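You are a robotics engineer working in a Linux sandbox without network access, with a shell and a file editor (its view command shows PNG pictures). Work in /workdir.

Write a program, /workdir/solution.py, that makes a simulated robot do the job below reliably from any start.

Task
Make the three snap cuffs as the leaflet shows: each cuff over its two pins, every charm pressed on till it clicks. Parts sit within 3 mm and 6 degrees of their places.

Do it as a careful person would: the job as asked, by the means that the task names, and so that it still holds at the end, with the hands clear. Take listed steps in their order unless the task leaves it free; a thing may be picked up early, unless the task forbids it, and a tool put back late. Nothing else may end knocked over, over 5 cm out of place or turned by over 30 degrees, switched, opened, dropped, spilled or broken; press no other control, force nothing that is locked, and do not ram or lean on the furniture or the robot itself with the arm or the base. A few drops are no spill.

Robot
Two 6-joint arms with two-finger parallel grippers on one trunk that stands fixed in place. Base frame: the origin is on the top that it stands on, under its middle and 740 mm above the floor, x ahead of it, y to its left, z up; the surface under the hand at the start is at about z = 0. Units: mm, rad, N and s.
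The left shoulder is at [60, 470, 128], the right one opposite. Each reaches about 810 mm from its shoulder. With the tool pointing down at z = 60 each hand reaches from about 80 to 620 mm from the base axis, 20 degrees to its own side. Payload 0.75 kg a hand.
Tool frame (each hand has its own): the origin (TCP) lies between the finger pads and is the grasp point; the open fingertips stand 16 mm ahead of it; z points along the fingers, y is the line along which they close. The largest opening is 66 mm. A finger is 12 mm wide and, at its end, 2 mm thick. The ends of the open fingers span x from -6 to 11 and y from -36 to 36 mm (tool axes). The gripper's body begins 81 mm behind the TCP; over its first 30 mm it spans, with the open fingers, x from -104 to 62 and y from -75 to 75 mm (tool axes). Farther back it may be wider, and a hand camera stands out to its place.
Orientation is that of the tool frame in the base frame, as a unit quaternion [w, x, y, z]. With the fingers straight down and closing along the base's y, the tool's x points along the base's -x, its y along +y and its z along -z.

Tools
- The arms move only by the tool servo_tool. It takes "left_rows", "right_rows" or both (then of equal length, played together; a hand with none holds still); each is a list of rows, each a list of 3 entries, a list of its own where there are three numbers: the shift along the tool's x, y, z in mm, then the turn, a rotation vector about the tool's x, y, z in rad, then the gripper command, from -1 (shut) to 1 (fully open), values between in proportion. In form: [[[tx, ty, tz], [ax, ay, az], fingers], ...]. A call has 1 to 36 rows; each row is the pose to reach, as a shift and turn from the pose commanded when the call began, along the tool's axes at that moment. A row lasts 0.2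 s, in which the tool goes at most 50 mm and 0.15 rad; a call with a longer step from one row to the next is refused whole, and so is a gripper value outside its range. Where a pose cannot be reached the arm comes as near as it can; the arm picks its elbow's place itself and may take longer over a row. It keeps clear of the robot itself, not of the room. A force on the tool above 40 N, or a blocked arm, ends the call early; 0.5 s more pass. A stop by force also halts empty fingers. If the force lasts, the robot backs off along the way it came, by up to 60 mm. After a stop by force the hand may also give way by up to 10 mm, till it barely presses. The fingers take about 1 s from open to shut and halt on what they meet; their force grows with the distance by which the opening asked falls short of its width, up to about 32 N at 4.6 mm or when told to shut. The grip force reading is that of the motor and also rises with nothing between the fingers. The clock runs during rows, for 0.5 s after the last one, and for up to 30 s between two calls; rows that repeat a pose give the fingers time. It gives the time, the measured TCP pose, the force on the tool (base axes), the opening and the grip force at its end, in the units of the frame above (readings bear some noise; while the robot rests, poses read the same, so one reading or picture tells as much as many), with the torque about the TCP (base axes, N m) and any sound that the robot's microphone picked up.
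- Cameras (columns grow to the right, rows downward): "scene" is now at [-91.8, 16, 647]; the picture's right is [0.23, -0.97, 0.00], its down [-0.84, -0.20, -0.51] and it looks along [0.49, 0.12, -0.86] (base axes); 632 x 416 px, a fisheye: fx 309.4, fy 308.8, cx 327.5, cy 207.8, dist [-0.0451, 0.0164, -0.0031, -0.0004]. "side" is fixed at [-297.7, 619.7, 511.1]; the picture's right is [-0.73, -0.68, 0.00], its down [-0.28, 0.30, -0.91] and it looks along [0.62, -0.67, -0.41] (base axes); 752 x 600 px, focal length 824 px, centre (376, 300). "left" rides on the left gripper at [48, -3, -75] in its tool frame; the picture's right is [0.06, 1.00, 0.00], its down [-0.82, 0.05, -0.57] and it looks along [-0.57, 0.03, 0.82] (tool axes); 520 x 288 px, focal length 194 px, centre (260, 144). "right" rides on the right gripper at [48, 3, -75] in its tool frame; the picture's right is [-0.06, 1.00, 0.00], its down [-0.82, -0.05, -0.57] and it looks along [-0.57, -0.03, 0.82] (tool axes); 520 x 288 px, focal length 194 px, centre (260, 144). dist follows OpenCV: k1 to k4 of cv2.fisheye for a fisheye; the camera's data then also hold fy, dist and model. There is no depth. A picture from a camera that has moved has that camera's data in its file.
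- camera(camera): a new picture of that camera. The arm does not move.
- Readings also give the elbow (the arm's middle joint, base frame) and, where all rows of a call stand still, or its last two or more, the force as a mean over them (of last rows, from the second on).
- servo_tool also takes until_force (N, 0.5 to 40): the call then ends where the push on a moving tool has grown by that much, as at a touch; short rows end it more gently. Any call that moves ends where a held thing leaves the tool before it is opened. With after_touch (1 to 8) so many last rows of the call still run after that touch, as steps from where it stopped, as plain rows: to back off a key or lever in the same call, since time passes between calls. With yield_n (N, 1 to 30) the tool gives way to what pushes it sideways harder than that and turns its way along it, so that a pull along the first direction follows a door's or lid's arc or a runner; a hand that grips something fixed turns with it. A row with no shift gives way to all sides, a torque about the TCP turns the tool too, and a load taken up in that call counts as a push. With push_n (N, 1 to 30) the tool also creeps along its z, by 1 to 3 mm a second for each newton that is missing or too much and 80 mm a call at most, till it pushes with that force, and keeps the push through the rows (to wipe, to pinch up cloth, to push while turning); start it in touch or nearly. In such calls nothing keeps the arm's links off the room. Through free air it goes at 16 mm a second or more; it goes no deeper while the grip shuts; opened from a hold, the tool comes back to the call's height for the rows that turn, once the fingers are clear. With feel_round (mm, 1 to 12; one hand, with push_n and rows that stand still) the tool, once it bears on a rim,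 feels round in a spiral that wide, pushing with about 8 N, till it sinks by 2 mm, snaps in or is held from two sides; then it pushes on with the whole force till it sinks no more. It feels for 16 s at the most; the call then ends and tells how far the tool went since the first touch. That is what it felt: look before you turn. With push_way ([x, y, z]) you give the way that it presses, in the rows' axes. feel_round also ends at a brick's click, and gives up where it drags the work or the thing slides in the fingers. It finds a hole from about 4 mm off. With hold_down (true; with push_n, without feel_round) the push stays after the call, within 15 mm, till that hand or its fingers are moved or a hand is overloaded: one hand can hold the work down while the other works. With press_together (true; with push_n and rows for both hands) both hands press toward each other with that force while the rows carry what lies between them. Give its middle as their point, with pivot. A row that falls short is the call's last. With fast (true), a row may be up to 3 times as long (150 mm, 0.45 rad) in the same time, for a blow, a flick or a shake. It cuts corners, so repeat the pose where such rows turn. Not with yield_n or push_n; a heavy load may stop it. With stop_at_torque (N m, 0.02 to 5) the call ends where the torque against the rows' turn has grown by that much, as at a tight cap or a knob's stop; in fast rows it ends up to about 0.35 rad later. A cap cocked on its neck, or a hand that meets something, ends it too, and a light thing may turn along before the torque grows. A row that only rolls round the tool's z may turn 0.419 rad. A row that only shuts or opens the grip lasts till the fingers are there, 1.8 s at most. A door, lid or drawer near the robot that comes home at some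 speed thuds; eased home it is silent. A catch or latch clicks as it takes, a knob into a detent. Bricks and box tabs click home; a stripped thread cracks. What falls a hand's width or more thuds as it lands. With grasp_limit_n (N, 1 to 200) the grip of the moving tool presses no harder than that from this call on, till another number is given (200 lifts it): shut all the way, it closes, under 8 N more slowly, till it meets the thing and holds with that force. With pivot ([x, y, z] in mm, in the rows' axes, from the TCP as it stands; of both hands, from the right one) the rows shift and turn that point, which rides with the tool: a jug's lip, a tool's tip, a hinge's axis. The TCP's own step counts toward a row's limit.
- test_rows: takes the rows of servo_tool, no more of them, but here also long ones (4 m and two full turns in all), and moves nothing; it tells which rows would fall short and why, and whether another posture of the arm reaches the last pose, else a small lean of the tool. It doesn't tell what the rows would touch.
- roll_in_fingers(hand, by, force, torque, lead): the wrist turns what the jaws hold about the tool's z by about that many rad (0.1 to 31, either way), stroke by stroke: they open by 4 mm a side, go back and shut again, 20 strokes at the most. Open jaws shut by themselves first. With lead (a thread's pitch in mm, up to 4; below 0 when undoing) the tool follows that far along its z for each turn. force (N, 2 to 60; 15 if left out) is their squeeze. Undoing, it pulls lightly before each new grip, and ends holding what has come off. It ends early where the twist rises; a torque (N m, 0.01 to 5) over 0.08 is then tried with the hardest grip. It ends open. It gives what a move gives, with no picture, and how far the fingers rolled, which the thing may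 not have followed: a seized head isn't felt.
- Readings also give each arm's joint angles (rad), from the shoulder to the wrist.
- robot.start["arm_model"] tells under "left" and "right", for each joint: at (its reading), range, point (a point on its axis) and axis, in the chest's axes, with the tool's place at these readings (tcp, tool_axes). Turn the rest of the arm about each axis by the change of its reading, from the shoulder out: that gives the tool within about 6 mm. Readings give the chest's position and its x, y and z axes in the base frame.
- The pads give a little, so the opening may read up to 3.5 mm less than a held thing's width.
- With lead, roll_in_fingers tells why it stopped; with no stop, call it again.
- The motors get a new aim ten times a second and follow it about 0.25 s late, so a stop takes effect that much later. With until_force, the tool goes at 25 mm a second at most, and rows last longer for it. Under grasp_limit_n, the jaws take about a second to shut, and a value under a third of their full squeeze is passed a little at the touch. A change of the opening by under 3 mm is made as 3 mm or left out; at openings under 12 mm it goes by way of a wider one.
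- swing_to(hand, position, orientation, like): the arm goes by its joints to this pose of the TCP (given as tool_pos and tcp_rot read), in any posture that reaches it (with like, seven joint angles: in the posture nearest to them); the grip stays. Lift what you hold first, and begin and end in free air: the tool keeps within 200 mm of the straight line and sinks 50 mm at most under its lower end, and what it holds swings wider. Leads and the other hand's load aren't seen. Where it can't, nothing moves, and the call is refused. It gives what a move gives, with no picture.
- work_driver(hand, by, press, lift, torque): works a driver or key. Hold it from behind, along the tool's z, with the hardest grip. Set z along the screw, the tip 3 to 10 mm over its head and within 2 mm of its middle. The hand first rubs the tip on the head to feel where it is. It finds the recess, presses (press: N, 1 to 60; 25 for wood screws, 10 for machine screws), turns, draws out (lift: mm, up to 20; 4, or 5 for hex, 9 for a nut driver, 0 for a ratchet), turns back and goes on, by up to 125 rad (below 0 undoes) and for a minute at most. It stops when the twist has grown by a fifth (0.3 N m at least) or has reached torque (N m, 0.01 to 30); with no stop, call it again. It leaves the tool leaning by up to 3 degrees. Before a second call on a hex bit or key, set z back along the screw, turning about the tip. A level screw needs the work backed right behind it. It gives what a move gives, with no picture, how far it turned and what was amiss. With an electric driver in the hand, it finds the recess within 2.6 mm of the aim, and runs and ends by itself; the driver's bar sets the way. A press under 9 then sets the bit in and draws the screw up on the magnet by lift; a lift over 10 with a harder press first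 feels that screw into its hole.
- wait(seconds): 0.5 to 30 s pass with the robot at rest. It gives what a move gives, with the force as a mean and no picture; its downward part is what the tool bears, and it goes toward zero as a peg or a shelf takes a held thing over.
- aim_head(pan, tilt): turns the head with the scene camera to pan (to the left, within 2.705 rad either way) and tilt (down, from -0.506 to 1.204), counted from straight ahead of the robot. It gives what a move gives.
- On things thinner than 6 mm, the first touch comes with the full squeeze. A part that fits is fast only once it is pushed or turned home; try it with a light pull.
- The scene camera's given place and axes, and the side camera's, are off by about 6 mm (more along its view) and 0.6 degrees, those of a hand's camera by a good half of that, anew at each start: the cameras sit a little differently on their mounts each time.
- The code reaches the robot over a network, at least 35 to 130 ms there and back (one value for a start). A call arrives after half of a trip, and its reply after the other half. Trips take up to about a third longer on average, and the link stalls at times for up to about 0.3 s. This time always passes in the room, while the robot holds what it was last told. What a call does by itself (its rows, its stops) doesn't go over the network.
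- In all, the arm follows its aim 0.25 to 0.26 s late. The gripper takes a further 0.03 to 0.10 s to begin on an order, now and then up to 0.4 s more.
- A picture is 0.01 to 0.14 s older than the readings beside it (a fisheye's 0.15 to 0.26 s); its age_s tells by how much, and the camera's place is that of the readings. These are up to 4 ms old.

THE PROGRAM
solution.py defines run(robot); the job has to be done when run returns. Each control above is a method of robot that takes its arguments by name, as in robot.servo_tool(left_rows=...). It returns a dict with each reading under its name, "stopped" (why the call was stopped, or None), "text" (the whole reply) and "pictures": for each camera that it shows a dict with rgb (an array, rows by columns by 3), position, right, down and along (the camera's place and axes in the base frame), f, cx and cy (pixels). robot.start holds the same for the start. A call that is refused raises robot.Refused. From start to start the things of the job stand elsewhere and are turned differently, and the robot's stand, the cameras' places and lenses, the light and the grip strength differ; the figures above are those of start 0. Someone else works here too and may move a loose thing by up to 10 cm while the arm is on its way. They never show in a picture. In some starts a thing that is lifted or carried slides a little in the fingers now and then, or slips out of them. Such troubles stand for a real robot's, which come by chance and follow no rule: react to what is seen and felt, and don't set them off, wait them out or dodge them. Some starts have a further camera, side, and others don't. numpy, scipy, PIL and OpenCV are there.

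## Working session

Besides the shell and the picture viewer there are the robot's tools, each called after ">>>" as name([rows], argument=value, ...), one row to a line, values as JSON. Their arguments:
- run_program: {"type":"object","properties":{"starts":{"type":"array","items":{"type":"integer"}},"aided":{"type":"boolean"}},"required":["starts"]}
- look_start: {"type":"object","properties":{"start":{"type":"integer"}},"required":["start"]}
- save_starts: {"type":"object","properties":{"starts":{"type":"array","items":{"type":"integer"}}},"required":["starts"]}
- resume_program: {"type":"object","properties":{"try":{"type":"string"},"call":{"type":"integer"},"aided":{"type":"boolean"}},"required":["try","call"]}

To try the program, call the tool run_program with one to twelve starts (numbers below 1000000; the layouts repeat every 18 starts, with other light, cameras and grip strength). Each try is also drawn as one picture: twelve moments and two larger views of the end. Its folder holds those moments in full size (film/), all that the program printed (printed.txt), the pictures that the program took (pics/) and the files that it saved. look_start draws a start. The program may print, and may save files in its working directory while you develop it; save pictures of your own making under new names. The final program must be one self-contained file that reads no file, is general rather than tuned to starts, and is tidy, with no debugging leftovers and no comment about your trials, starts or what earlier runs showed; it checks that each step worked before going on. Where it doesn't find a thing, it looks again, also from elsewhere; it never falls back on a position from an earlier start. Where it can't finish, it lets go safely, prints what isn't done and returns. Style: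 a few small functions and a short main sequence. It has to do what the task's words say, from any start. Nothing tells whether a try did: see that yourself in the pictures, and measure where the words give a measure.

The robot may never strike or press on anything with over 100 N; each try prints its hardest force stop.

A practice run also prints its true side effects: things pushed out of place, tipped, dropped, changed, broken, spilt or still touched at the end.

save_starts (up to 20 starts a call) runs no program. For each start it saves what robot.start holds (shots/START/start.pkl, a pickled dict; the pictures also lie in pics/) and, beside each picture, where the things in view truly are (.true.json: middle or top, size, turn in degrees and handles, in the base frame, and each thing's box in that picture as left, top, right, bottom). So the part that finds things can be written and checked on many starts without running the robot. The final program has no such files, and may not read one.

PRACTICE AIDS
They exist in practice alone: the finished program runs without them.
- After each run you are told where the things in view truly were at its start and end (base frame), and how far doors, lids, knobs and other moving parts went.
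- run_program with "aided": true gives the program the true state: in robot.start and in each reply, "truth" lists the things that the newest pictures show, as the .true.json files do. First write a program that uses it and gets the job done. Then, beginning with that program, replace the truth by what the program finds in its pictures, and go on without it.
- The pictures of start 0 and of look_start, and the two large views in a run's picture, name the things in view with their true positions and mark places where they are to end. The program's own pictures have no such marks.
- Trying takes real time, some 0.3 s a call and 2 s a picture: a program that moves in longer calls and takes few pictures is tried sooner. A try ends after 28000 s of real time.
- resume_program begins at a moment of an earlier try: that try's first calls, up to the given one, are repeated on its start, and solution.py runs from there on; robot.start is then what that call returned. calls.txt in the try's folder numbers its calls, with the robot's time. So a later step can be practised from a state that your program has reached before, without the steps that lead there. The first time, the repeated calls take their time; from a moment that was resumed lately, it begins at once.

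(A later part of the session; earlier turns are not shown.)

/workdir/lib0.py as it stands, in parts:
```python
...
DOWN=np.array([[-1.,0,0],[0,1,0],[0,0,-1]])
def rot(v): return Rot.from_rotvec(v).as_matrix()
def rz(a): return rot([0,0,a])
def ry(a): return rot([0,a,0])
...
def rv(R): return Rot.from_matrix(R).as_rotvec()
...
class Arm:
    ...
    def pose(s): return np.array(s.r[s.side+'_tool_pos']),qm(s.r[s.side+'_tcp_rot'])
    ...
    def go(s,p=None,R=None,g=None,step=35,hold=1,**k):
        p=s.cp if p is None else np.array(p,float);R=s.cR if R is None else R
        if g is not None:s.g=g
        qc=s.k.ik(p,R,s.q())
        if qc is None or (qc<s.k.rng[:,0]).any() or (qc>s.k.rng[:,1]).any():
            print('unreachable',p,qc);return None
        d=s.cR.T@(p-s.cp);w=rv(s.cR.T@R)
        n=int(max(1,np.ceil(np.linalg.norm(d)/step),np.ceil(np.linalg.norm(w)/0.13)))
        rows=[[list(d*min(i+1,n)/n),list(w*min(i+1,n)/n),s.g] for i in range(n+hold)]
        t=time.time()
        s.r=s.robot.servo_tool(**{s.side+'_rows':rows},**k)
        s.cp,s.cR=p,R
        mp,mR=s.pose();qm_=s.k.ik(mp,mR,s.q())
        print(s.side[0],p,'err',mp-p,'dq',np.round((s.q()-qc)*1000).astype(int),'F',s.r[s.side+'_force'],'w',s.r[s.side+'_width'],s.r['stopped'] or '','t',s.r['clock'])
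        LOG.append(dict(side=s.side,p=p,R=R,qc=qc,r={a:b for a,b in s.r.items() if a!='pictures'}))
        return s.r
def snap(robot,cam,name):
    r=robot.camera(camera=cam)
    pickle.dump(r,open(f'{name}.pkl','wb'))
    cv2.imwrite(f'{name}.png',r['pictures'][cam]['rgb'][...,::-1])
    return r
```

View /workdir/v/a.png

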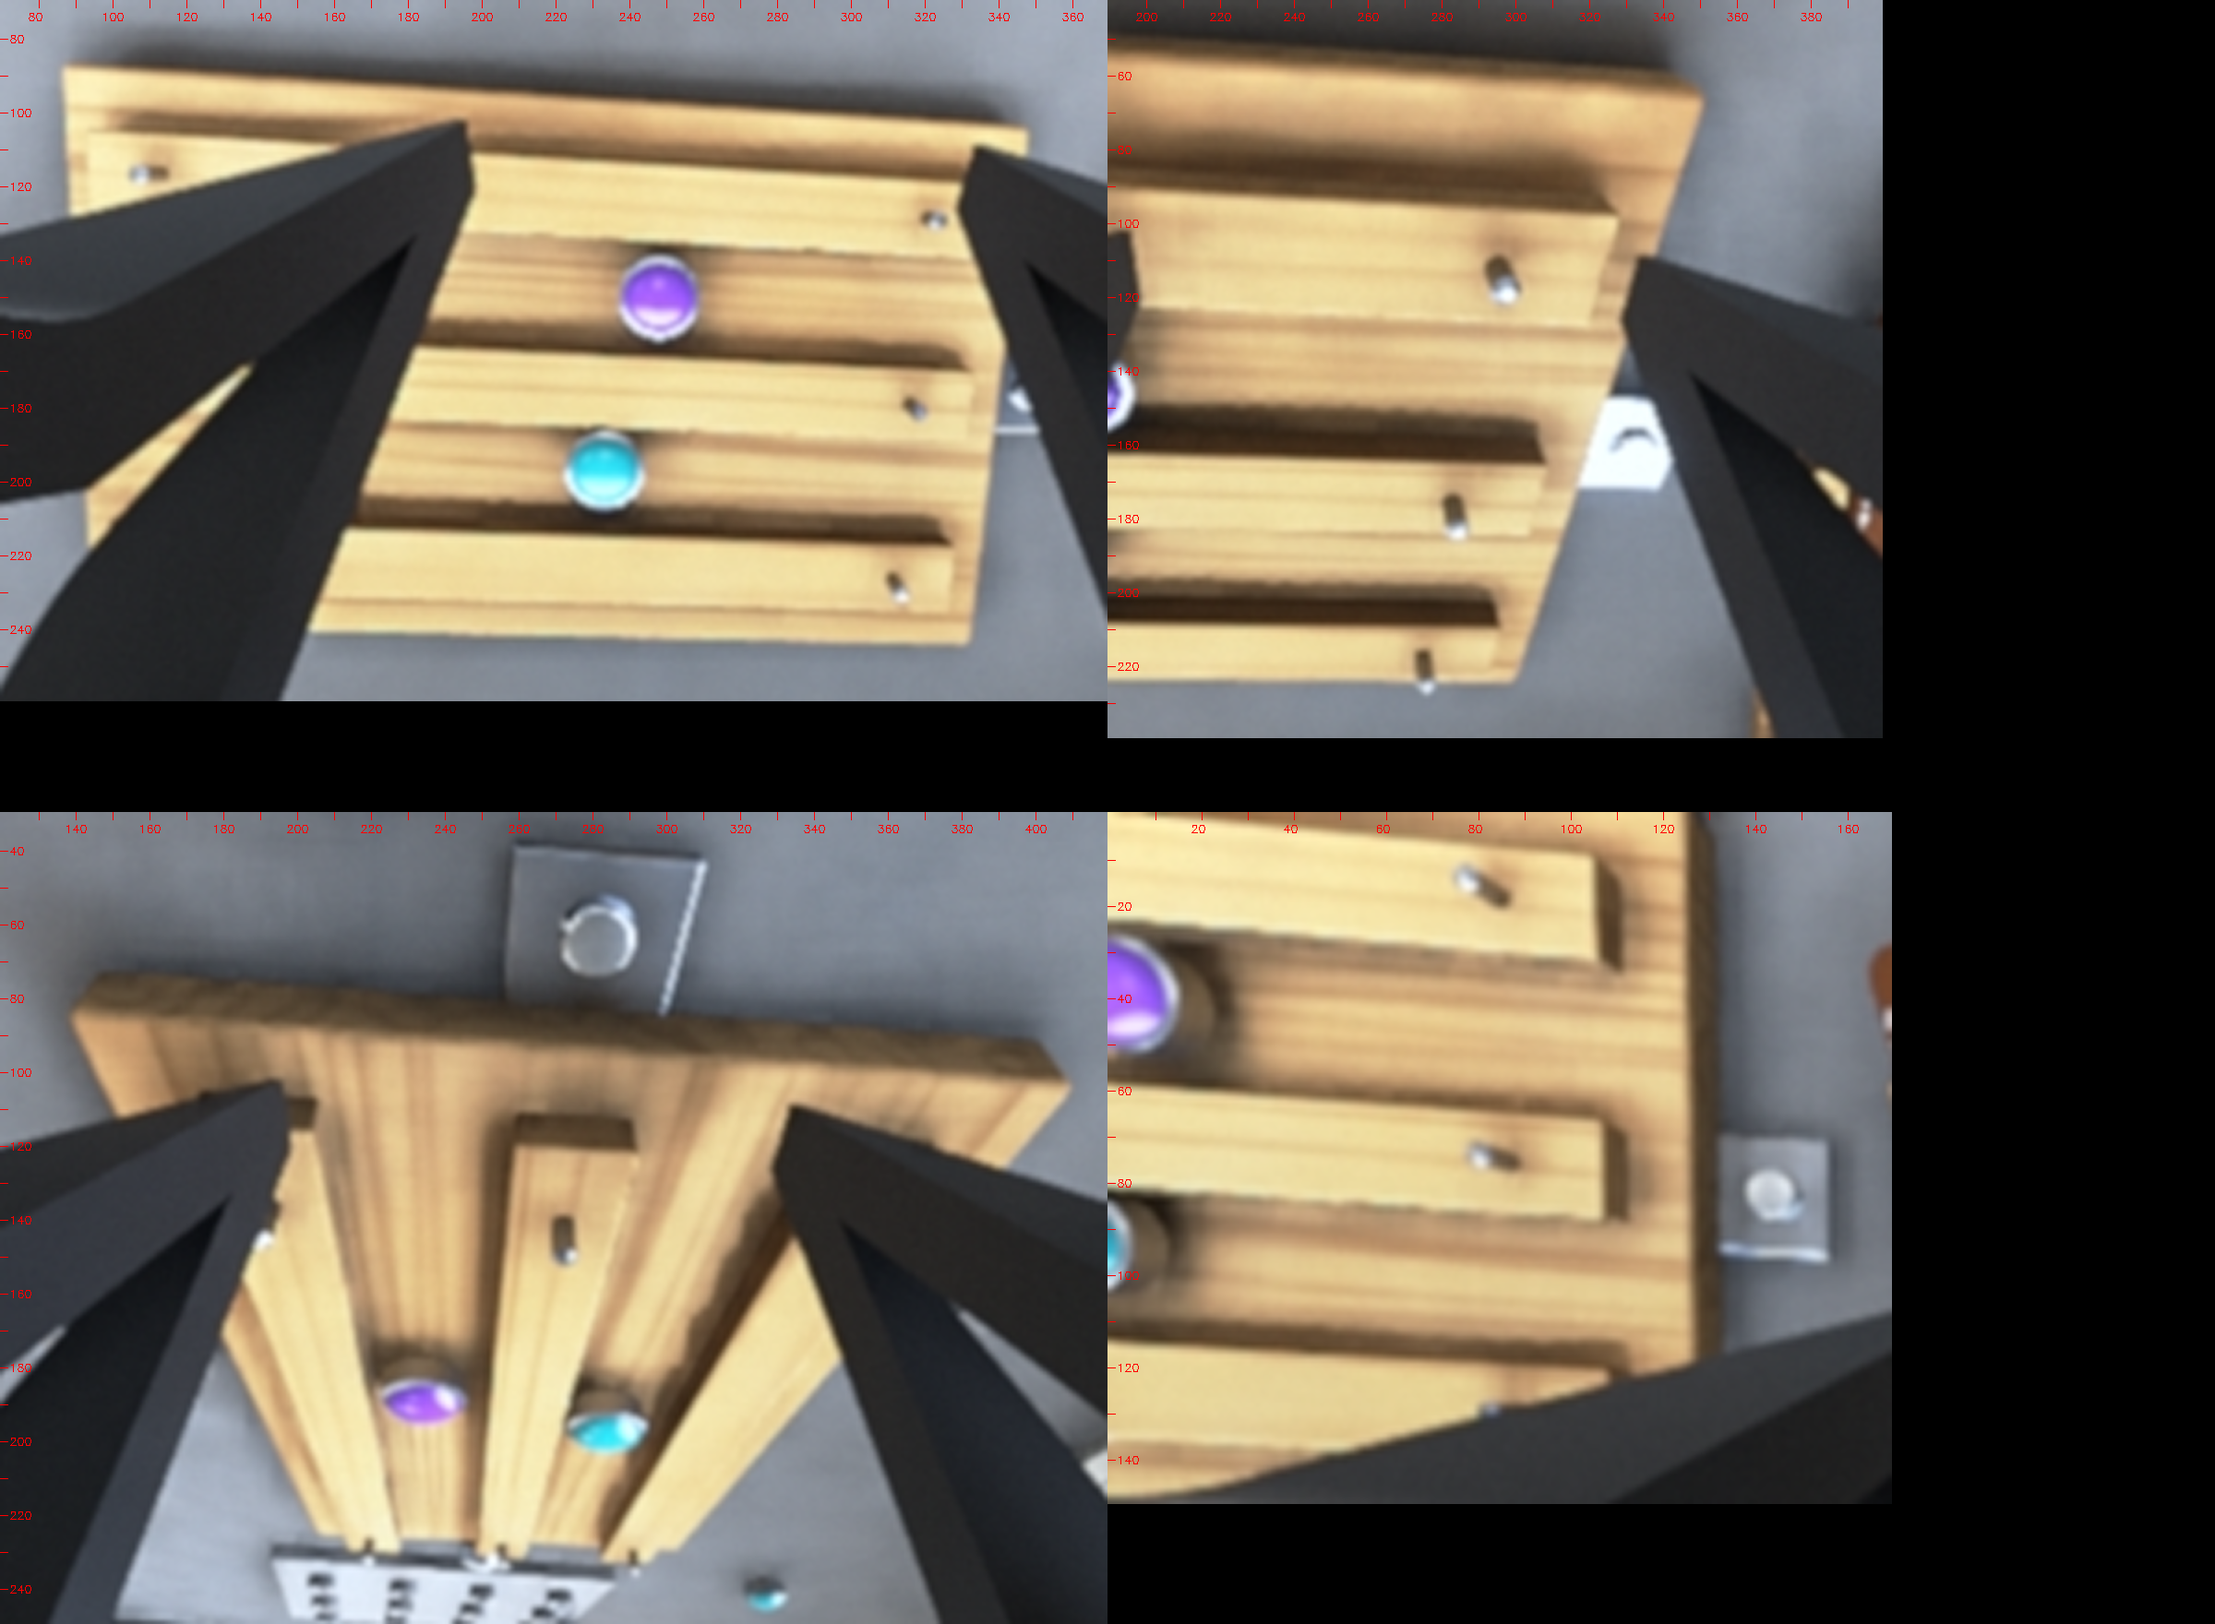

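```bash
cd /workdir; cat > e2.py <<'E'
from lib0 import *
from scipy.optimize import least_squares
def load(n,cam='left'):
    r=pickle.load(open(f'runs/003_start0/{n}.pkl','rb'));return r['pictures'][cam]
def proj(p,X,dv=np.zeros(6)):
    R=np.array([p['right'],p['down'],p['along']]).T;R=rot(dv[3:])@R
    c=(np.array(X,float)-p['position']-dv[:3])@R
    return c[...,:2]/c[...,2:]*p['f']+[p['cx']-.5,p['cy']-.5]
k=2400/2253
V={'jig0':((0,0),(70,70),4),'jig1':((1200,0),(190,40),4),'jig2':((0,880),(120,30),4),'cuff0':((1200,880),(0,0),5)}
def px(n,a):
    o,b,s=V[n];return ((np.array(a)+.5)*k-o)/s-.5+b
# jig frame: x across (far +), y along (left +)
names=['W','L','rw','rl','rh','pitch','ph','pl']
def P(g,kind,i,sx,sy,top=1):
    W,L,rw,rl,rh,pitch,ph,pl=g
    if kind=='c': return [sx*W,sy*L,12*top]
    if kind=='r': return [i*pitch+sx*rw,sy*rl,rh if top else 12]
    if kind=='p': return [i*pitch,sy*pl,ph if top else rh]
obs={'jig0':[(('c',0,-1,-1),(63,66)),(('c',0,-1,1),(1046,131)),(('c',0,1,1),(987,656)),(('r',0,-1,1),(989,377)),(('r',0,1,1),(985,446)),(('r',1,-1,1),(970,554)),(('r',1,1,1),(965,624)),(('r',-1,-1,-1),(88,135)),(('p',-1,0,-1),(141,178)),(('p',-1,0,-1,0),(165,176)),(('p',-1,0,1),(953,226)),(('p',0,0,1),(935,421)),(('p',1,0,1),(917,606)),(('p',1,0,1,0),(909,588))],
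'jig1':[(('c',0,-1,1),(1733,97)),(('c',0,1,1),(1541,694)),(('r',-1,-1,1),(1646,218)),(('r',-1,1,1),(1620,332)),(('r',0,-1,1),(1572,471)),(('r',0,1,1),(1556,545)),(('r',1,-1,1),(1526,638)),(('r',0,-1,1,0),(1561,428)),(('r',1,-1,1,0),(1519,598)),(('p',-1,0,1),(1533,298)),(('p',-1,0,1,0),(1522,270)),(('p',0,0,1),(1483,541)),(('p',0,0,1,0),(1477,510)),(('p',1,0,1),(1451,699)),(('p',1,0,1,0),(1448,665))],
'jig2':[(('c',0,-1,1),(71,1036)),(('c',0,1,1),(1090,1104)),(('c',0,-1,1,0),(103,989)),(('c',0,1,1,0),(1055,1058)),(('r',0,-1,1),(523,1163)),(('r',0,1,1),(650,1171)),(('r',0,-1,1,0),(527,1131)),(('r',0,1,1,0),(644,1139)),(('r',-1,1,1),(320,1150)),(('p',0,0,1),(574,1277)),(('p',0,0,1,0),(571,1245)),(('c',0,-1,-1),(324,1560)),(('c',0,1,-1),(692,1575)),(('r',-1,1,-1),(408,1578)),(('r',0,-1,-1),(484,1581)),(('r',1,-1,-1),(613,1588)),(('p',1,0,-1),(646,1598))],
'cuff0':[(('r',-1,-1,1),(1622,871)),(('r',-1,1,1),(1625,979)),(('r',0,-1,1),(1630,1139)),(('r',0,1,1),(1632,1241)),(('r',0,1,1,0),(1655,1241)),(('r',-1,1,1,0),(1650,988)),(('p',-1,0,1),(1491,892)),(('p',-1,0,1,0),(1528,915)),(('p',0,0,1),(1503,1175)),(('p',0,0,1,0),(1539,1183)),(('p',1,0,1),(1515,1434))]}
def res(x):
    out=[];g=x[:8]
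    for i,(n,o) in enumerate(obs.items()):
        p=load(n);dv=x[11+6*i:17+6*i]
        for key,a in o:
            X=rz(x[10])@P(g,*key)+[x[8],x[9],0]
            out+=list(proj(p,X,dv)-px(n,a))
        out+=list(dv[:3]/20)+list(dv[3:]*3)
    out.append((g[7]-88)*10)
    return np.array(out)
s=least_squares(res,np.r_[70,110,9,100,20,44,30,88,300,0,0,np.zeros(24)],loss='soft_l1')
print(dict(zip(names,np.round(s.x[:8],1))),s.x[8:11],np.round(s.fun,1))
for i,n in enumerate(obs):
    dv=s.x[11+6*i:17+6*i]
    print(n,dv[:3],np.degrees(dv[3:]))
E
python3 e2.py
```

```text
{'W': np.float64(69.8), 'L': np.float64(114.7), 'rw': np.float64(8.9), 'rl': np.float64(103.9), 'rh': np.float64(19.5), 'pitch': np.float64(46.2), 'ph': np.float64(27.1), 'pl': np.float64(88.0)} [303.11  -6.29  -0.03] [-0.4  0.1 -0.2 -0.1 -0.   0.3  0.4  0.2 -0.5  0.5  0.5  0.5 -0.1 -0.5  0.1 -0.5  0.1  0.   0.3  0.7  0.3 -0.6 -0.  -0.1  0.  -0.3 -0.6 -0.1 -0.  -0.  -0.2  0.1 -0.  -0.1  0.  -0.3 -0.4 -0.1  0.2
 -0.2 -1.5 -0.5  0.6  0.1 -0.6 -0.4  0.3 -0.1  0.5  4.2  0.1  2.7  0.2  0.  -0.1  0.7  0.3 -0.2 -0.1 -0.4  0.2 -0.5 -0.3 -0.1  0.1 -0.  -0.2  0.1 -0.  -0.1 -0.2  0.2  0.3  0.8  0.6 -0.4 -0.4 -0.7
 -0.   0.4 -0.2  0.4 -0.8 -0.6  0.2 -0.6 -0.1  0.4  0.   0.7  0.5 -1.   0.1  0.3 -0.3  0.4 -0.3 -0.1  0.4 -0.  -0.2 -0.5  0.3  0.   0.   0.1 -0.1  0.  -0.  -0.1 -0.2  0.  -0.2 -0.3 -0.3  0.3 -0.2
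 -0.3  0.6  0.8  0.4  1.4  0.  -0.1 -0.1 -0.3  0.2 -0.4 -0.2 -0.2  0.1 -0.1 -0.1 -0.1  0.1  0.2 -0.1 -0.   0. ]
jig0 [-0.14 -0.11 -3.68] [ 2.11 -0.03 -1.35]
jig1 [ 1.94 -0.19 -3.88] [ 2.55 -0.4  -1.09]
jig2 [ 0.35  2.03 -1.96] [ 0.78 -0.37 -1.41]
cuff0 [-2.14 -1.73  1.68] [ 3.04 -1.86 -0.25]
```

```bash
cd /workdir; cat lib0.py > solution.py; cat >> solution.py <<'E'
def run(robot):
    L=Arm(robot,'left');R=Arm(robot,'right')
    L.go([330,470,280],DOWN);R.go([250,-250,60],DOWN)
    A=R
    def test(p,Rm):
        d=A.cR.T@(np.array(p)-A.cp);w=rv(A.cR.T@Rm)
        return robot.test_rows(**{A.side+'_rows':[[[0,0,0],list(w),1],[list(d),list(w),1]]})
    print(test([300,-100,20],DOWN));print(test([100,0,20],DOWN));print(test([600,100,20],DOWN))
    for p in ([95,23],[130,-50],[60,-150],[80,-93],[160,40],[200,100],[70,-330]):
        for lean in (0,):
            out=[]
            for yaw in range(-90,271,30):
                if yaw>179: yaw-=360
                r=test(p+[18],rz(np.radians(yaw))@DOWN)
                out.append(f"{yaw}:{r['text'][:1000].count('body')}{r['text'].count('short')}")
            print(p,lean,' '.join(out))
E
```

```text
(no output)
```

>>> run_program(starts=[1], aided=true)

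```text
start 1: the program ran to its end; ended at 11 s after 96 calls; force stops 0; side effects: none; picture: runs/005_start1/film.png
truly, at the start (base frame, mm): brown leather cuff middle [194.0, 170.0, 20.0], turned -6.0 degrees; black leather cuff middle [203.0, 254.0, 20.0], turned -6.0 degrees; beige leather cuff middle [199.0, 212.0, 20.0], turned -6.0 degrees; teal snap charm middle [186.0, -5.0, 7.0], turned -165.0 degrees; yellow snap charm middle [148.0, -177.0, 7.0], turned -133.0 degrees; teal snap charm middle [423.0, -219.0, 7.0], turned 67.0 degrees; red snap charm middle [155.0, -232.0, 7.0], turned -25.0 degrees; white snap charm middle [411.0, -56.0, 7.0], turned 175.0 degrees; white snap charm middle [160.0, 41.0, 7.0], turned -36.0 degrees; red snap charm middle [95.0, 23.0, 7.0], turned -139.0 degrees; purple snap charm middle [433.0, -118.0, 7.0], turned -71.0 degrees; green snap charm middle [356.0, -415.0, 7.0], turned -27.0 degrees; purple snap charm middle [285.0, -20.0, 19.0], turned -175.0 degrees; charm board middle [310.0, -245.0, 7.0], turned -90.0 degrees; cuff leaflet middle [607.0, -101.0, 133.0], turned -101.0 degrees; cuff rest middle [199.0, 212.0, 8.0], turned -96.0 degrees
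truly, at the end (base frame, mm): brown leather cuff middle [194.0, 170.0, 20.0], turned -6.0 degrees; black leather cuff middle [203.0, 254.0, 20.0], turned -6.0 degrees; beige leather cuff middle [199.0, 212.0, 20.0], turned -6.0 degrees; teal snap charm middle [186.0, -5.0, 7.0], turned -165.0 degrees; yellow snap charm middle [148.0, -177.0, 7.0], turned -133.0 degrees; teal snap charm middle [423.0, -219.0, 7.0], turned 67.0 degrees; red snap charm middle [155.0, -232.0, 7.0], turned -25.0 degrees; white snap charm middle [411.0, -56.0, 7.0], turned 175.0 degrees; white snap charm middle [160.0, 41.0, 7.0], turned -36.0 degrees; red snap charm middle [95.0, 23.0, 7.0], turned -139.0 degrees; purple snap charm middle [433.0, -118.0, 7.0], turned -71.0 degrees; green snap charm middle [356.0, -415.0, 7.0], turned -27.0 degrees; purple snap charm middle [285.0, -20.0, 19.0], turned -175.0 degrees; charm board middle [310.0, -245.0, 7.0], turned -90.0 degrees; white round bead middle [329.0, 464.0, 15.0], turned 90.0 degrees; black round bead middle [329.0, 502.0, 15.0], turned 90.0 degrees
': [19.0, 19.0, 13.0], 'yaw': -165.0, 'tilt': 24, 'foot_top_z': [-4.0, 18.0]}, {'name': 'yellow snap charm', 'centre': [148.0, -177.0, 7.0], 'size': [19.0, 19.0, 13.0], 'yaw': -133.0, 'tilt': 0, 'foot_top_z': [0.0, 13.0]}, {'name': 'teal snap charm', 'centre': [423.0, -219.0, 7.0], 'size': [19.0, 19.0, 13.0], 'yaw': 67.0, 'tilt': 0, 'foot_top_z': [0.0, 13.0]}, {'name': 'red snap charm', 'centre': [155.0, -232.0, 7.0], 'size': [19.0, 19.0, 13.0], 'yaw': -25.0, 'tilt': 0, 'foot_top_z': [0.0, 13.0]}, {'name': 'white snap charm', 'centre': [411.0, -56.0, 7.0], 'size': [19.0, 19.0, 13.0], 'yaw': 175.0, 'tilt': 0, 'foot_top_z': [0.0, 13.0]}, {'name': 'white snap charm', 'centre': [160.0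, 41.0, 7.0], 'size': [19.0, 19.0, 13.0], 'yaw': -36.0, 'tilt': 0, 'foot_top_z': [0.0, 13.0]}, {'name': 'red snap charm', 'centre': [95.0, 23.0, 7.0], 'size': [19.0, 19.0, 13.0], 'yaw': -139.0, 'tilt': 0, 'foot_top_z': [0.0, 13.0]}, {'name': 'purple snap charm', 'centre': [433.0, -118.0, 7.0], 'size': [19.0, 19.0, 13.0], 'yaw': -71.0, 'tilt': 0, 'foot_top_z': [0.0, 13.0]}, {'name': 'green snap charm', 'centre': [356.0, -415.0, 7.0], 'size': [19.0, 19.0, 13.0], 'yaw': -27.0, 'tilt': 0, 'foot_top_z': [0.0, 13.0]}, {'name': 'purple snap charm', 'centre': [285.0, -20.0, 19.0], 'size': [19.0, 19.0, 13.0], 'yaw': -175.0, 'tilt': 0, 'foot_top_z': [12.0, 25.0]}, {'name': 'charm board', 'centre': [310.0, -245.0, 7.0], 'size': [124.0, 160.0, 14.0], 'yaw': -90.0, 'tilt': 0, 'foot_top_z': [0.0, 14.0]}, {'name': 'white round bead', 'centre': [329.0, 464.0, 15.0], 'size': [17.0, 17.0, 14.0], 'yaw': 90.0, 'tilt': 0, 'foot_top_z': [8.0, 22.0]}, {'name': 'black round bead', 'centre': [329.0, 502.0, 15.0], 'size': [17.0, 17.0, 14.0], 'yaw': 90.0, 'tilt': 0, 'foot_top_z': [8.0, 22.0]}], 'pictures': {}}
[95, 23] 0 -90:12 -60:12 -30:12 0:12 30:12 60:12 90:12 120:12 150:12 -180:02 -150:02 -120:02 -90:12
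[130, -50] 0 -90:12 -60:12 -30:12 0:12 30:12 60:12 90:12 120:12 150:12 -180:02 -150:02 -120:02 -90:12
[60, -150] 0 -90:12 -60:12 -30:12 0:12 30:12 60:12 90:12 120:12 150:12 -180:02 -150:02 -120:02 -90:12
[80, -93] 0 -90:12 -60:12 -30:12 0:12 30:12 60:12 90:12 120:12 150:12 -180:02 -150:02 -120:02 -90:12
[160, 40] 0 -90:12 -60:12 -30:12 0:12 30:12 60:12 90:12 120:12 150:12 -180:02 -150:02 -120:02 -90:12
[200, 100] 0 -90:00 -60:00 -30:00 0:00 30:00 60:00 90:00 120:00 150:00 -180:02 -150:02 -120:02 -90:00
[70, -330] 0 -90:12 -60:12 -30:12 0:12 30:12 60:12 90:12 120:12 150:12 -180:02 -150:02 -120:02 -90:12
```

```bash
cd /workdir; cut -c1-700 runs/005_start1/printed.txt; tail -3 runs/005_start1/calls.txt
```

```text
l [330. 470. 280.] err [ 0.6  0.4 -4.7] dq [-16  10   7  17  -1  -8] F [9.3, -1.0, 4.7] w 66.0  t 3.2
r [ 250. -250.   60.] err [ 1.2  2.1 -3.3] dq [  2  20 -10  -3   0   7] F [8.0, 8.2, -1.0] w 66.0  t 5.2
{'stopped': None, 'text': 'every row is in reach', 'every row is in reach': '', 'truth': [{'name': 'brown leather cuff', 'centre': [194.0, 170.0, 20.0], 'size': [204.0, 24.0, 7.0], 'yaw': -6.0, 'tilt': 0, 'foot_top_z': [16.0, 23.0]}, {'name': 'black leather cuff', 'centre': [203.0, 254.0, 20.0], 'size': [204.0, 24.0, 7.0], 'yaw': -6.0, 'tilt': 0, 'foot_top_z': [16.0, 23.0]}, {'name': 'beige leather cuff', 'centre': [199.0, 212.0, 20.0], 'size': [204.0, 24.0, 7.0], 'yaw': -6.0, 'tilt': 0, 'foot_top_z': [16.0, 23.0]}, {'name': 'teal snap charm', 'centre': [186.0, -5.0, 7.0], 'size': [19.0, 19.0, 13.0], 'yaw': -165.0, 'tilt': 24, 'foot_top_z': [-4.0, 18.0]}, {'name': 'yellow snap charm', 'centr
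{'stopped': None, 'text': "right hand would fall short: row 2 (row 2: the arm would meet the robot's body; short by 99.0 mm and 0.0 rad; no clear posture reaches the last pose from here; it does with the tool turned by [0.0, 0.524, 0.0] rad about the base axes)", 'right hand would fall short': "row 2 (row 2: the arm would meet the robot's body; short by 99.0 mm and 0.0 rad; no clear posture reaches the last pose from here; it does with the tool turned by [0.0, 0.524, 0.0] rad about the base axes)", 'truth': [{'name': 'brown leather cuff', 'centre': [194.0, 170.0, 20.0], 'size': [204.0, 24.0, 7.0], 'yaw': -6.0, 'tilt': 0, 'foot_top_z': [16.0, 23.0]}, {'name': 'black leather cuff', 'centre': [
{'stopped': None, 'text': 'right hand would fall short: row 2 (row 2: the arm is stretched; short by 191.0 mm and 0.0 rad; no clear posture reaches the last pose from here)', 'right hand would fall short': 'row 2 (row 2: the arm is stretched; short by 191.0 mm and 0.0 rad; no clear posture reaches the last pose from here)', 'truth': [{'name': 'brown leather cuff', 'centre': [194.0, 170.0, 20.0], 'size': [204.0, 24.0, 7.0], 'yaw': -6.0, 'tilt': 0, 'foot_top_z': [16.0, 23.0]}, {'name': 'black leather cuff', 'centre': [203.0, 254.0, 20.0], 'size': [204.0, 24.0, 7.0], 'yaw': -6.0, 'tilt': 0, 'foot_top_z': [16.0, 23.0]}, {'name': 'beige leather cuff', 'centre': [199.0, 212.0, 20.0], 'size': [204.
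[95, 23] 0 -90:12 -60:12 -30:12 0:12 30:12 60:12 90:12 120:12 150:12 -180:02 -150:02 -120:02 -90:12
[130, -50] 0 -90:12 -60:12 -30:12 0:12 30:12 60:12 90:12 120:12 150:12 -180:02 -150:02 -120:02 -90:12
[60, -150] 0 -90:12 -60:12 -30:12 0:12 30:12 60:12 90:12 120:12 150:12 -180:02 -150:02 -120:02 -90:12
[80, -93] 0 -90:12 -60:12 -30:12 0:12 30:12 60:12 90:12 120:12 150:12 -180:02 -150:02 -120:02 -90:12
[160, 40] 0 -90:12 -60:12 -30:12 0:12 30:12 60:12 90:12 120:12 150:12 -180:02 -150:02 -120:02 -90:12
[200, 100] 0 -90:00 -60:00 -30:00 0:00 30:00 60:00 90:00 120:00 150:00 -180:02 -150:02 -120:02 -90:00
[70, -330] 0 -90:12 -60:12 -30:12 0:12 30:12 60:12 90:12 120:12 150:12 -180:02 -150:02 -120:02 -90:12
94 11.2 s test_rows
95 11.3 s test_rows
96 11.4 s test_rows
```

```bash
cd /workdir; cat lib0.py > solution.py; cat >> solution.py <<'E'
def run(robot):
    L=Arm(robot,'left');R=Arm(robot,'right')
    L.go([330,470,280],DOWN);R.go([300,-200,100],DOWN)
    A=R
    def test(p,Rm):
        d=A.cR.T@(np.array(p)-A.cp);w=rv(A.cR.T@Rm)
        return robot.test_rows(**{A.side+'_rows':[[[0,0,0],list(w),1],[list(d),list(w),1]]})['text']
    import re
    def short(t):
        if 'every row' in t: return '  ok'
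        m=re.search(r'short by ([\d.]+) mm',t);return ('b' if 'body' in t else 's' if 'stretch' in t else 'j')+'%3d'%float(m.group(1))
    for p in ([95,23],[130,-50],[60,-150],[80,-93],[160,40],[70,-330],[68,-265]):
        print(p)
        for lean in (0,15,30,45):
            print('  lean',lean,' '.join(f"{yaw}:"+short(test(p+[18],rz(np.radians(yaw))@ry(np.radians(lean))@DOWN)) for yaw in (-90,-60,-30,0,30)),'|',' '.join(f"{yaw}:"+short(test(p+[18],rz(np.radians(yaw))@ry(np.radians(-lean))@DOWN)) for yaw in (90,120,150,179)))
    print(test([70,-330,18],DOWN))
    for x in (0,):
      for z in (18,100,200):
        print(z,[short(test([0,y,z],DOWN)) for y in (0,-100,-200,-300)])
E
```

```text
(no output)
```

>>> run_program(starts=[1])

```text
start 1: the program ran to its end; ended at 22 s after 267 calls; force stops 0; side effects: none; picture: runs/006_start1/film.png
truly, at the start (base frame, mm): brown leather cuff middle [194.0, 170.0, 20.0], turned -6.0 degrees; black leather cuff middle [203.0, 254.0, 20.0], turned -6.0 degrees; beige leather cuff middle [199.0, 212.0, 20.0], turned -6.0 degrees; teal snap charm middle [186.0, -5.0, 7.0], turned -165.0 degrees; yellow snap charm middle [148.0, -177.0, 7.0], turned -133.0 degrees; teal snap charm middle [423.0, -219.0, 7.0], turned 67.0 degrees; red snap charm middle [155.0, -232.0, 7.0], turned -25.0 degrees; white snap charm middle [411.0, -56.0, 7.0], turned 175.0 degrees; white snap charm middle [160.0, 41.0, 7.0], turned -36.0 degrees; red snap charm middle [95.0, 23.0, 7.0], turned -139.0 degrees; purple snap charm middle [433.0, -118.0, 7.0], turned -71.0 degrees; green snap charm middle [356.0, -415.0, 7.0], turned -27.0 degrees; purple snap charm middle [285.0, -20.0, 19.0], turned -175.0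 degrees; charm board middle [310.0, -245.0, 7.0], turned -90.0 degrees; cuff leaflet middle [607.0, -101.0, 133.0], turned -101.0 degrees; cuff rest middle [199.0, 212.0, 8.0], turned -96.0 degrees
truly, at the end (base frame, mm): brown leather cuff middle [194.0, 170.0, 20.0], turned -6.0 degrees; black leather cuff middle [203.0, 254.0, 20.0], turned -6.0 degrees; beige leather cuff middle [199.0, 212.0, 20.0], turned -6.0 degrees; teal snap charm middle [186.0, -5.0, 7.0], turned -165.0 degrees; yellow snap charm middle [148.0, -177.0, 7.0], turned -133.0 degrees; teal snap charm middle [423.0, -219.0, 7.0], turned 67.0 degrees; red snap charm middle [155.0, -232.0, 7.0], turned -25.0 degrees; white snap charm middle [411.0, -56.0, 7.0], turned 175.0 degrees; white snap charm middle [160.0, 41.0, 7.0], turned -36.0 degrees; red snap charm middle [95.0, 23.0, 7.0], turned -139.0 degrees; purple snap charm middle [433.0, -118.0, 7.0], turned -71.0 degrees; green snap charm middle [356.0, -415.0, 7.0], turned -27.0 degrees; purple snap charm middle [285.0, -20.0, 19.0], turned -175.0 degrees; charm board middle [310.0, -245.0, 7.0], turned -90.0 degrees; white round bead middle [329.0, 464.0, 15.0], turned 90.0 degrees; black round bead middle [329.0, 502.0, 15.0], turned 90.0 degrees
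 90:b 60 120:  ok 150:  ok 179:  ok
[130, -50]
  lean 0 -90:b 35 -60:b 34 -30:b 35 0:b 33 30:b 35 | 90:b 35 120:b 35 150:b 36 179:b 34
  lean 15 -90:b 21 -60:  ok -30:  ok 0:  ok 30:  ok | 90:b 21 120:  ok 150:  ok 179:  ok
  lean 30 -90:b  8 -60:  ok -30:  ok 0:  ok 30:  ok | 90:b  8 120:  ok 150:  ok 179:  ok
  lean 45 -90:  ok -60:  ok -30:  ok 0:  ok 30:  ok | 90:  ok 120:  ok 150:  ok 179:  ok
[60, -150]
  lean 0 -90:b 79 -60:b 77 -30:b 78 0:b 76 30:b 78 | 90:b 79 120:b 79 150:b 79 179:b 77
  lean 15 -90:b 66 -60:b 39 -30:b 25 0:b 24 30:b 37 | 90:b 66 120:b 39 150:b 25 179:b 25
  lean 30 -90:b 55 -60:b  4 -30:  ok 0:  ok 30:  ok | 90:b 55 120:b  4 150:  ok 179:  ok
  lean 45 -90:b 45 -60:  ok -30:  ok 0:  ok 30:  ok | 90:b 45 120:  ok 150:  ok 179:  ok
[80, -93]
  lean 0 -90:b 74 -60:b 73 -30:b 73 0:b 72 30:b 73 | 90:b 74 120:b 75 150:b 74 179:b 72
  lean 15 -90:b 61 -60:b 33 -30:b 18 0:b 19 30:b 32 | 90:b 61 120:b 32 150:b 20 179:b 20
  lean 30 -90:b 50 -60:  ok -30:  ok 0:  ok 30:  ok | 90:b 50 120:  ok 150:  ok 179:  ok
  lean 45 -90:b 38 -60:  ok -30:  ok 0:  ok 30:  ok | 90:b 38 120:  ok 150:  ok 179:  ok
[160, 40]
  lean 0 -90:b 34 -60:b 28 -30:b 29 0:b 29 30:b 29 | 90:b 34 120:b 32 150:b 29 179:b 31
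  lean 15 -90:b 16 -60:  ok -30:  ok 0:  ok 30:  ok | 90:b 16 120:  ok 150:  ok 179:  ok
  lean 30 -90:  ok -60:  ok -30:  ok 0:  ok 30:  ok | 90:  ok 120:  ok 150:  ok 179:  ok
  lean 45 -90:  ok -60:  ok -30:  ok 0:  ok 30:j 33 | 90:  ok 120:  ok 150:  ok 179:  ok
[70, -330]
  lean 0 -90:b 35 -60:b 39 -30:b 43 0:b 44 30:b 42 | 90:b 35 120:b 41 150:b 46 179:b 43
  lean 15 -90:b 62 -60:b 47 -30:b 50 0:b 35 30:b 27 | 90:b 38 120:b 48 150:b 52 179:b 37
  lean 30 -90:b114 -60:b 63 -30:b 55 0:b 32 30:b 15 | 90:b 80 120:b 64 150:b 55 179:b 36
  lean 45 -90:b142 -60:b 83 -30:b 70 0:b 32 30:  ok | 90:b 97 120:b 82 150:b 69 179:b 33
[68, -265]
  lean 0 -90:b 49 -60:b 48 -30:b 48 0:b 46 30:b 48 | 90:b 49 120:b 49 150:b 49 179:b 48
  lean 15 -90:b 35 -60:b  4 -30:  ok 0:  ok 30:  ok | 90:b 36 120:b  4 150:  ok 179:  ok
  lean 30 -90:b 89 -60:b 29 -30:  ok 0:  ok 30:  ok | 90:b 23 120:  ok 150:  ok 179:  ok
  lean 45 -90:b113 -60:b 30 -30:  ok 0:  ok 30:  ok | 90:b  9 120:b 26 150:  ok 179:  ok
right hand would fall short: row 2 (row 2: the arm would meet the robot's body; short by 44.0 mm and 0.0 rad; no clear posture reaches the last pose from here)
18 ['b182', 'b149', 'b127', 'b118']
100 ['b177', 'b145', 'b125', 'b114']
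200 ['b185', 'b152', 'b131', 'b121']
```

```bash
cd /workdir; cut -c1-700 runs/006_start1/printed.txt
```

```text
l [330. 470. 280.] err [ 0.6  0.4 -4.7] dq [-16  10   7  17  -1  -8] F [9.3, -1.0, 4.7] w 66.0  t 3.2
r [ 300. -200.  100.] err [ 0.1  1.2 -2.4] dq [ 4  8 -3 -4  0  3] F [7.9, 8.0, 1.2] w 66.0  t 4.8
[95, 23]
  lean 0 -90:b101 -60:b100 -30:b100 0:b 98 30:b100 | 90:b101 120:b101 150:b100 179:b 99
  lean 15 -90:b 88 -60:b 53 -30:b 36 0:b 37 30:b 52 | 90:b 88 120:b 53 150:b 38 179:b 38
  lean 30 -90:b 74 -60:b 13 -30:  ok 0:  ok 30:b  7 | 90:b 74 120:b 13 150:  ok 179:  ok
  lean 45 -90:b 60 -60:  ok -30:  ok 0:  ok 30:  ok | 90:b 60 120:  ok 150:  ok 179:  ok
[130, -50]
  lean 0 -90:b 35 -60:b 34 -30:b 35 0:b 33 30:b 35 | 90:b 35 120:b 35 150:b 36 179:b 34
  lean 15 -90:b 21 -60:  ok -30:  ok 0:  ok 30:  ok | 90:b 21 120:  ok 150:  ok 179:  ok
  lean 30 -90:b  8 -60:  ok -30:  ok 0:  ok 30:  ok | 90:b  8 120:  ok 150:  ok 179:  ok
  lean 45 -90:  ok -60:  ok -30:  ok 0:  ok 30:  ok | 90:  ok 120:  ok 150:  ok 179:  ok
[60, -150]
  lean 0 -90:b 79 -60:b 77 -30:b 78 0:b 76 30:b 78 | 90:b 79 120:b 79 150:b 79 179:b 77
  lean 15 -90:b 66 -60:b 39 -30:b 25 0:b 24 30:b 37 | 90:b 66 120:b 39 150:b 25 179:b 25
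  lean 30 -90:b 55 -60:b  4 -30:  ok 0:  ok 30:  ok | 90:b 55 120:b  4 150:  ok 179:  ok
  lean 45 -90:b 45 -60:  ok -30:  ok 0:  ok 30:  ok | 90:b 45 120:  ok 150:  ok 179:  ok
[80, -93]
  lean 0 -90:b 74 -60:b 73 -30:b 73 0:b 72 30:b 73 | 90:b 74 120:b 75 150:b 74 179:b 72
  lean 15 -90:b 61 -60:b 33 -30:b 18 0:b 19 30:b 32 | 90:b 61 120:b 32 150:b 20 179:b 20
  lean 30 -90:b 50 -60:  ok -30:  ok 0:  ok 30:  ok | 90:b 50 120:  ok 150:  ok 179:  ok
  lean 45 -90:b 38 -60:  ok -30:  ok 0:  ok 30:  ok | 90:b 38 120:  ok 150:  ok 179:  ok
[160, 40]
  lean 0 -90:b 34 -60:b 28 -30:b 29 0:b 29 30:b 29 | 90:b 34 120:b 32 150:b 29 179:b 31
  lean 15 -90:b 16 -60:  ok -30:  ok 0:  ok 30:  ok | 90:b 16 120:  ok 150:  ok 179:  ok
  lean 30 -90:  ok -60:  ok -30:  ok 0:  ok 30:  ok | 90:  ok 120:  ok 150:  ok 179:  ok
  lean 45 -90:  ok -60:  ok -30:  ok 0:  ok 30:j 33 | 90:  ok 120:  ok 150:  ok 179:  ok
[70, -330]
  lean 0 -90:b 35 -60:b 39 -30:b 43 0:b 44 30:b 42 | 90:b 35 120:b 41 150:b 46 179:b 43
  lean 15 -90:b 62 -60:b 47 -30:b 50 0:b 35 30:b 27 | 90:b 38 120:b 48 150:b 52 179:b 37
  lean 30 -90:b114 -60:b 63 -30:b 55 0:b 32 30:b 15 | 90:b 80 120:b 64 150:b 55 179:b 36
  lean 45 -90:b142 -60:b 83 -30:b 70 0:b 32 30:  ok | 90:b 97 120:b 82 150:b 69 179:b 33
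[68, -265]
  lean 0 -90:b 49 -60:b 48 -30:b 48 0:b 46 30:b 48 | 90:b 49 120:b 49 150:b 49 179:b 48
  lean 15 -90:b 35 -60:b  4 -30:  ok 0:  ok 30:  ok | 90:b 36 120:b  4 150:  ok 179:  ok
  lean 30 -90:b 89 -60:b 29 -30:  ok 0:  ok 30:  ok | 90:b 23 120:  ok 150:  ok 179:  ok
  lean 45 -90:b113 -60:b 30 -30:  ok 0:  ok 30:  ok | 90:b  9 120:b 26 150:  ok 179:  ok
right hand would fall short: row 2 (row 2: the arm would meet the robot's body; short by 44.0 mm and 0.0 rad; no clear posture reaches the last pose from here)
18 ['b182', 'b149', 'b127', 'b118']
100 ['b177', 'b145', 'b125', 'b114']
200 ['b185', 'b152', 'b131', 'b121']
```

```bash
cd /workdir; python3 - <<'E'
s=open('lib0.py').read()
s=s.replace("        s.cp,s.cR=p,R\n","        s.cp,s.cR=p,R\n        if 'out of reach' in s.r['text'] or s.r['stopped']:\n            s.cp,s.cR=s.pose();print('SHORT',s.r['stopped'],[l for l in s.r['text'].split('\\n') if 'reach' in l])\n")
s=s.replace("def snap(","""    def ok(s,poses):
        rows=[[list(s.cR.T@(np.array(p)-s.cp)),list(rv(s.cR.T@R)),1] for p,R in poses]
        return 'every row' in s.robot.test_rows(**{s.side+'_rows':rows})['text']
DATA=[]
def shot(robot,A,tag,**k):
    cam=A.side if A else 'scene'
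    r=robot.camera(camera=cam)
    DATA.append(dict(tag=tag,cam=cam,pic=r['pictures'][cam],truth=r.get('truth'),r={a:b for a,b in A.r.items() if a not in('pictures','truth')} if A else None,**k))
def snap(""")
s=s.replace("        print(s.side[0],p,'err'","        if VERB: print(s.side[0],p,'err'").replace("LOG=[]","LOG=[];VERB=True")
open('lib0.py','w').write(s)
E
cat lib0.py > solution.py; cat >> solution.py <<'E'
VERB=False
def ori(yaw,lean): return rz(np.radians(yaw))@ry(np.radians(lean))@DOWN
def run(robot):
    L=Arm(robot,'left');R=Arm(robot,'right')
    L.go([330,470,280],DOWN);R.go([330,-470,280],DOWN)
    robot.aim_head(pan=0,tilt=1.05);robot.wait(seconds=.5);shot(robot,None,'scene')
    truth=DATA[-1]['truth']
    for A,sg in ((R,-1),(L,1)):
        A.go([230,sg*60,150],ori(0,30),hold=2)
        for g in (1,0.3,-0.3,-1):
            A.go(g=g,hold=5);shot(robot,A,'finger')
        A.go(g=0.3,hold=3)
        for p,yaw,lean in (([260,0,120],0,30),([270,40,75],-20,10),([270,-40,75],20,10),([290,110,75],-90,0),([290,-110,75],90,0),([300,-20,90],60,-10),([300,20,90],-60,-10),([340,0,110],-sg*150,20),([330,sg*60,75],sg*50,10),([230,sg*100,180],-sg*30,10)):
            if abs(yaw)==90 and sg*p[1]<0: continue
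            if abs(yaw)==60 and sg*yaw>0: continue
            if A.ok([(p,ori(yaw,lean))]):
                if abs(yaw)==50: A.go([300,sg*60,110],ori(-sg*50,10))
                A.go(p,ori(yaw,lean),hold=3);shot(robot,A,'jig')
        A.go([300,sg*200,130],DOWN)
        if A is R:
            for t in truth:
                if 'snap charm' not in t['name']: continue
                c=np.array(t['centre'])
                for yaw,lean in ((30,10),(0,30),(45,-15),(20,42)):
                    O=ori(yaw,lean);ps=[(c+[0,0,75]+O[:,0]*8,O),(c+[0,0,42]+O[:,0]*4,O)]
                    if A.ok(ps):
                        for p,O in ps:
                            A.go(p,O,hold=2);shot(robot,A,'charm',target=t)
                        A.go(*ps[0]);break
                else: print('no way',t)
        else:
            for t in truth:
                if 'beige' in t['name']:
                    c=np.array(t['centre']);yaw=t['yaw'];u=rz(np.radians(yaw))[:,0];v=rz(np.radians(yaw))[:,1]
                    for p,lean in ((c+[0,0,110]-u*20,30),(c-u*88+[0,0,60],15),(c-u*88+v*42+[0,0,40],0),(c-u*88-v*42+[0,0,40],0)):
                        if A.ok([(p,ori(yaw,lean))]):
                            A.go(p,ori(yaw,lean),hold=2);shot(robot,A,'cuff')
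                        else: print('no cuff view',p,lean)
        A.go([330,sg*470,280],DOWN)
    pickle.dump(dict(data=DATA,start=robot.start),open('data.pkl','wb'))
E
```

```text
(no output)
```

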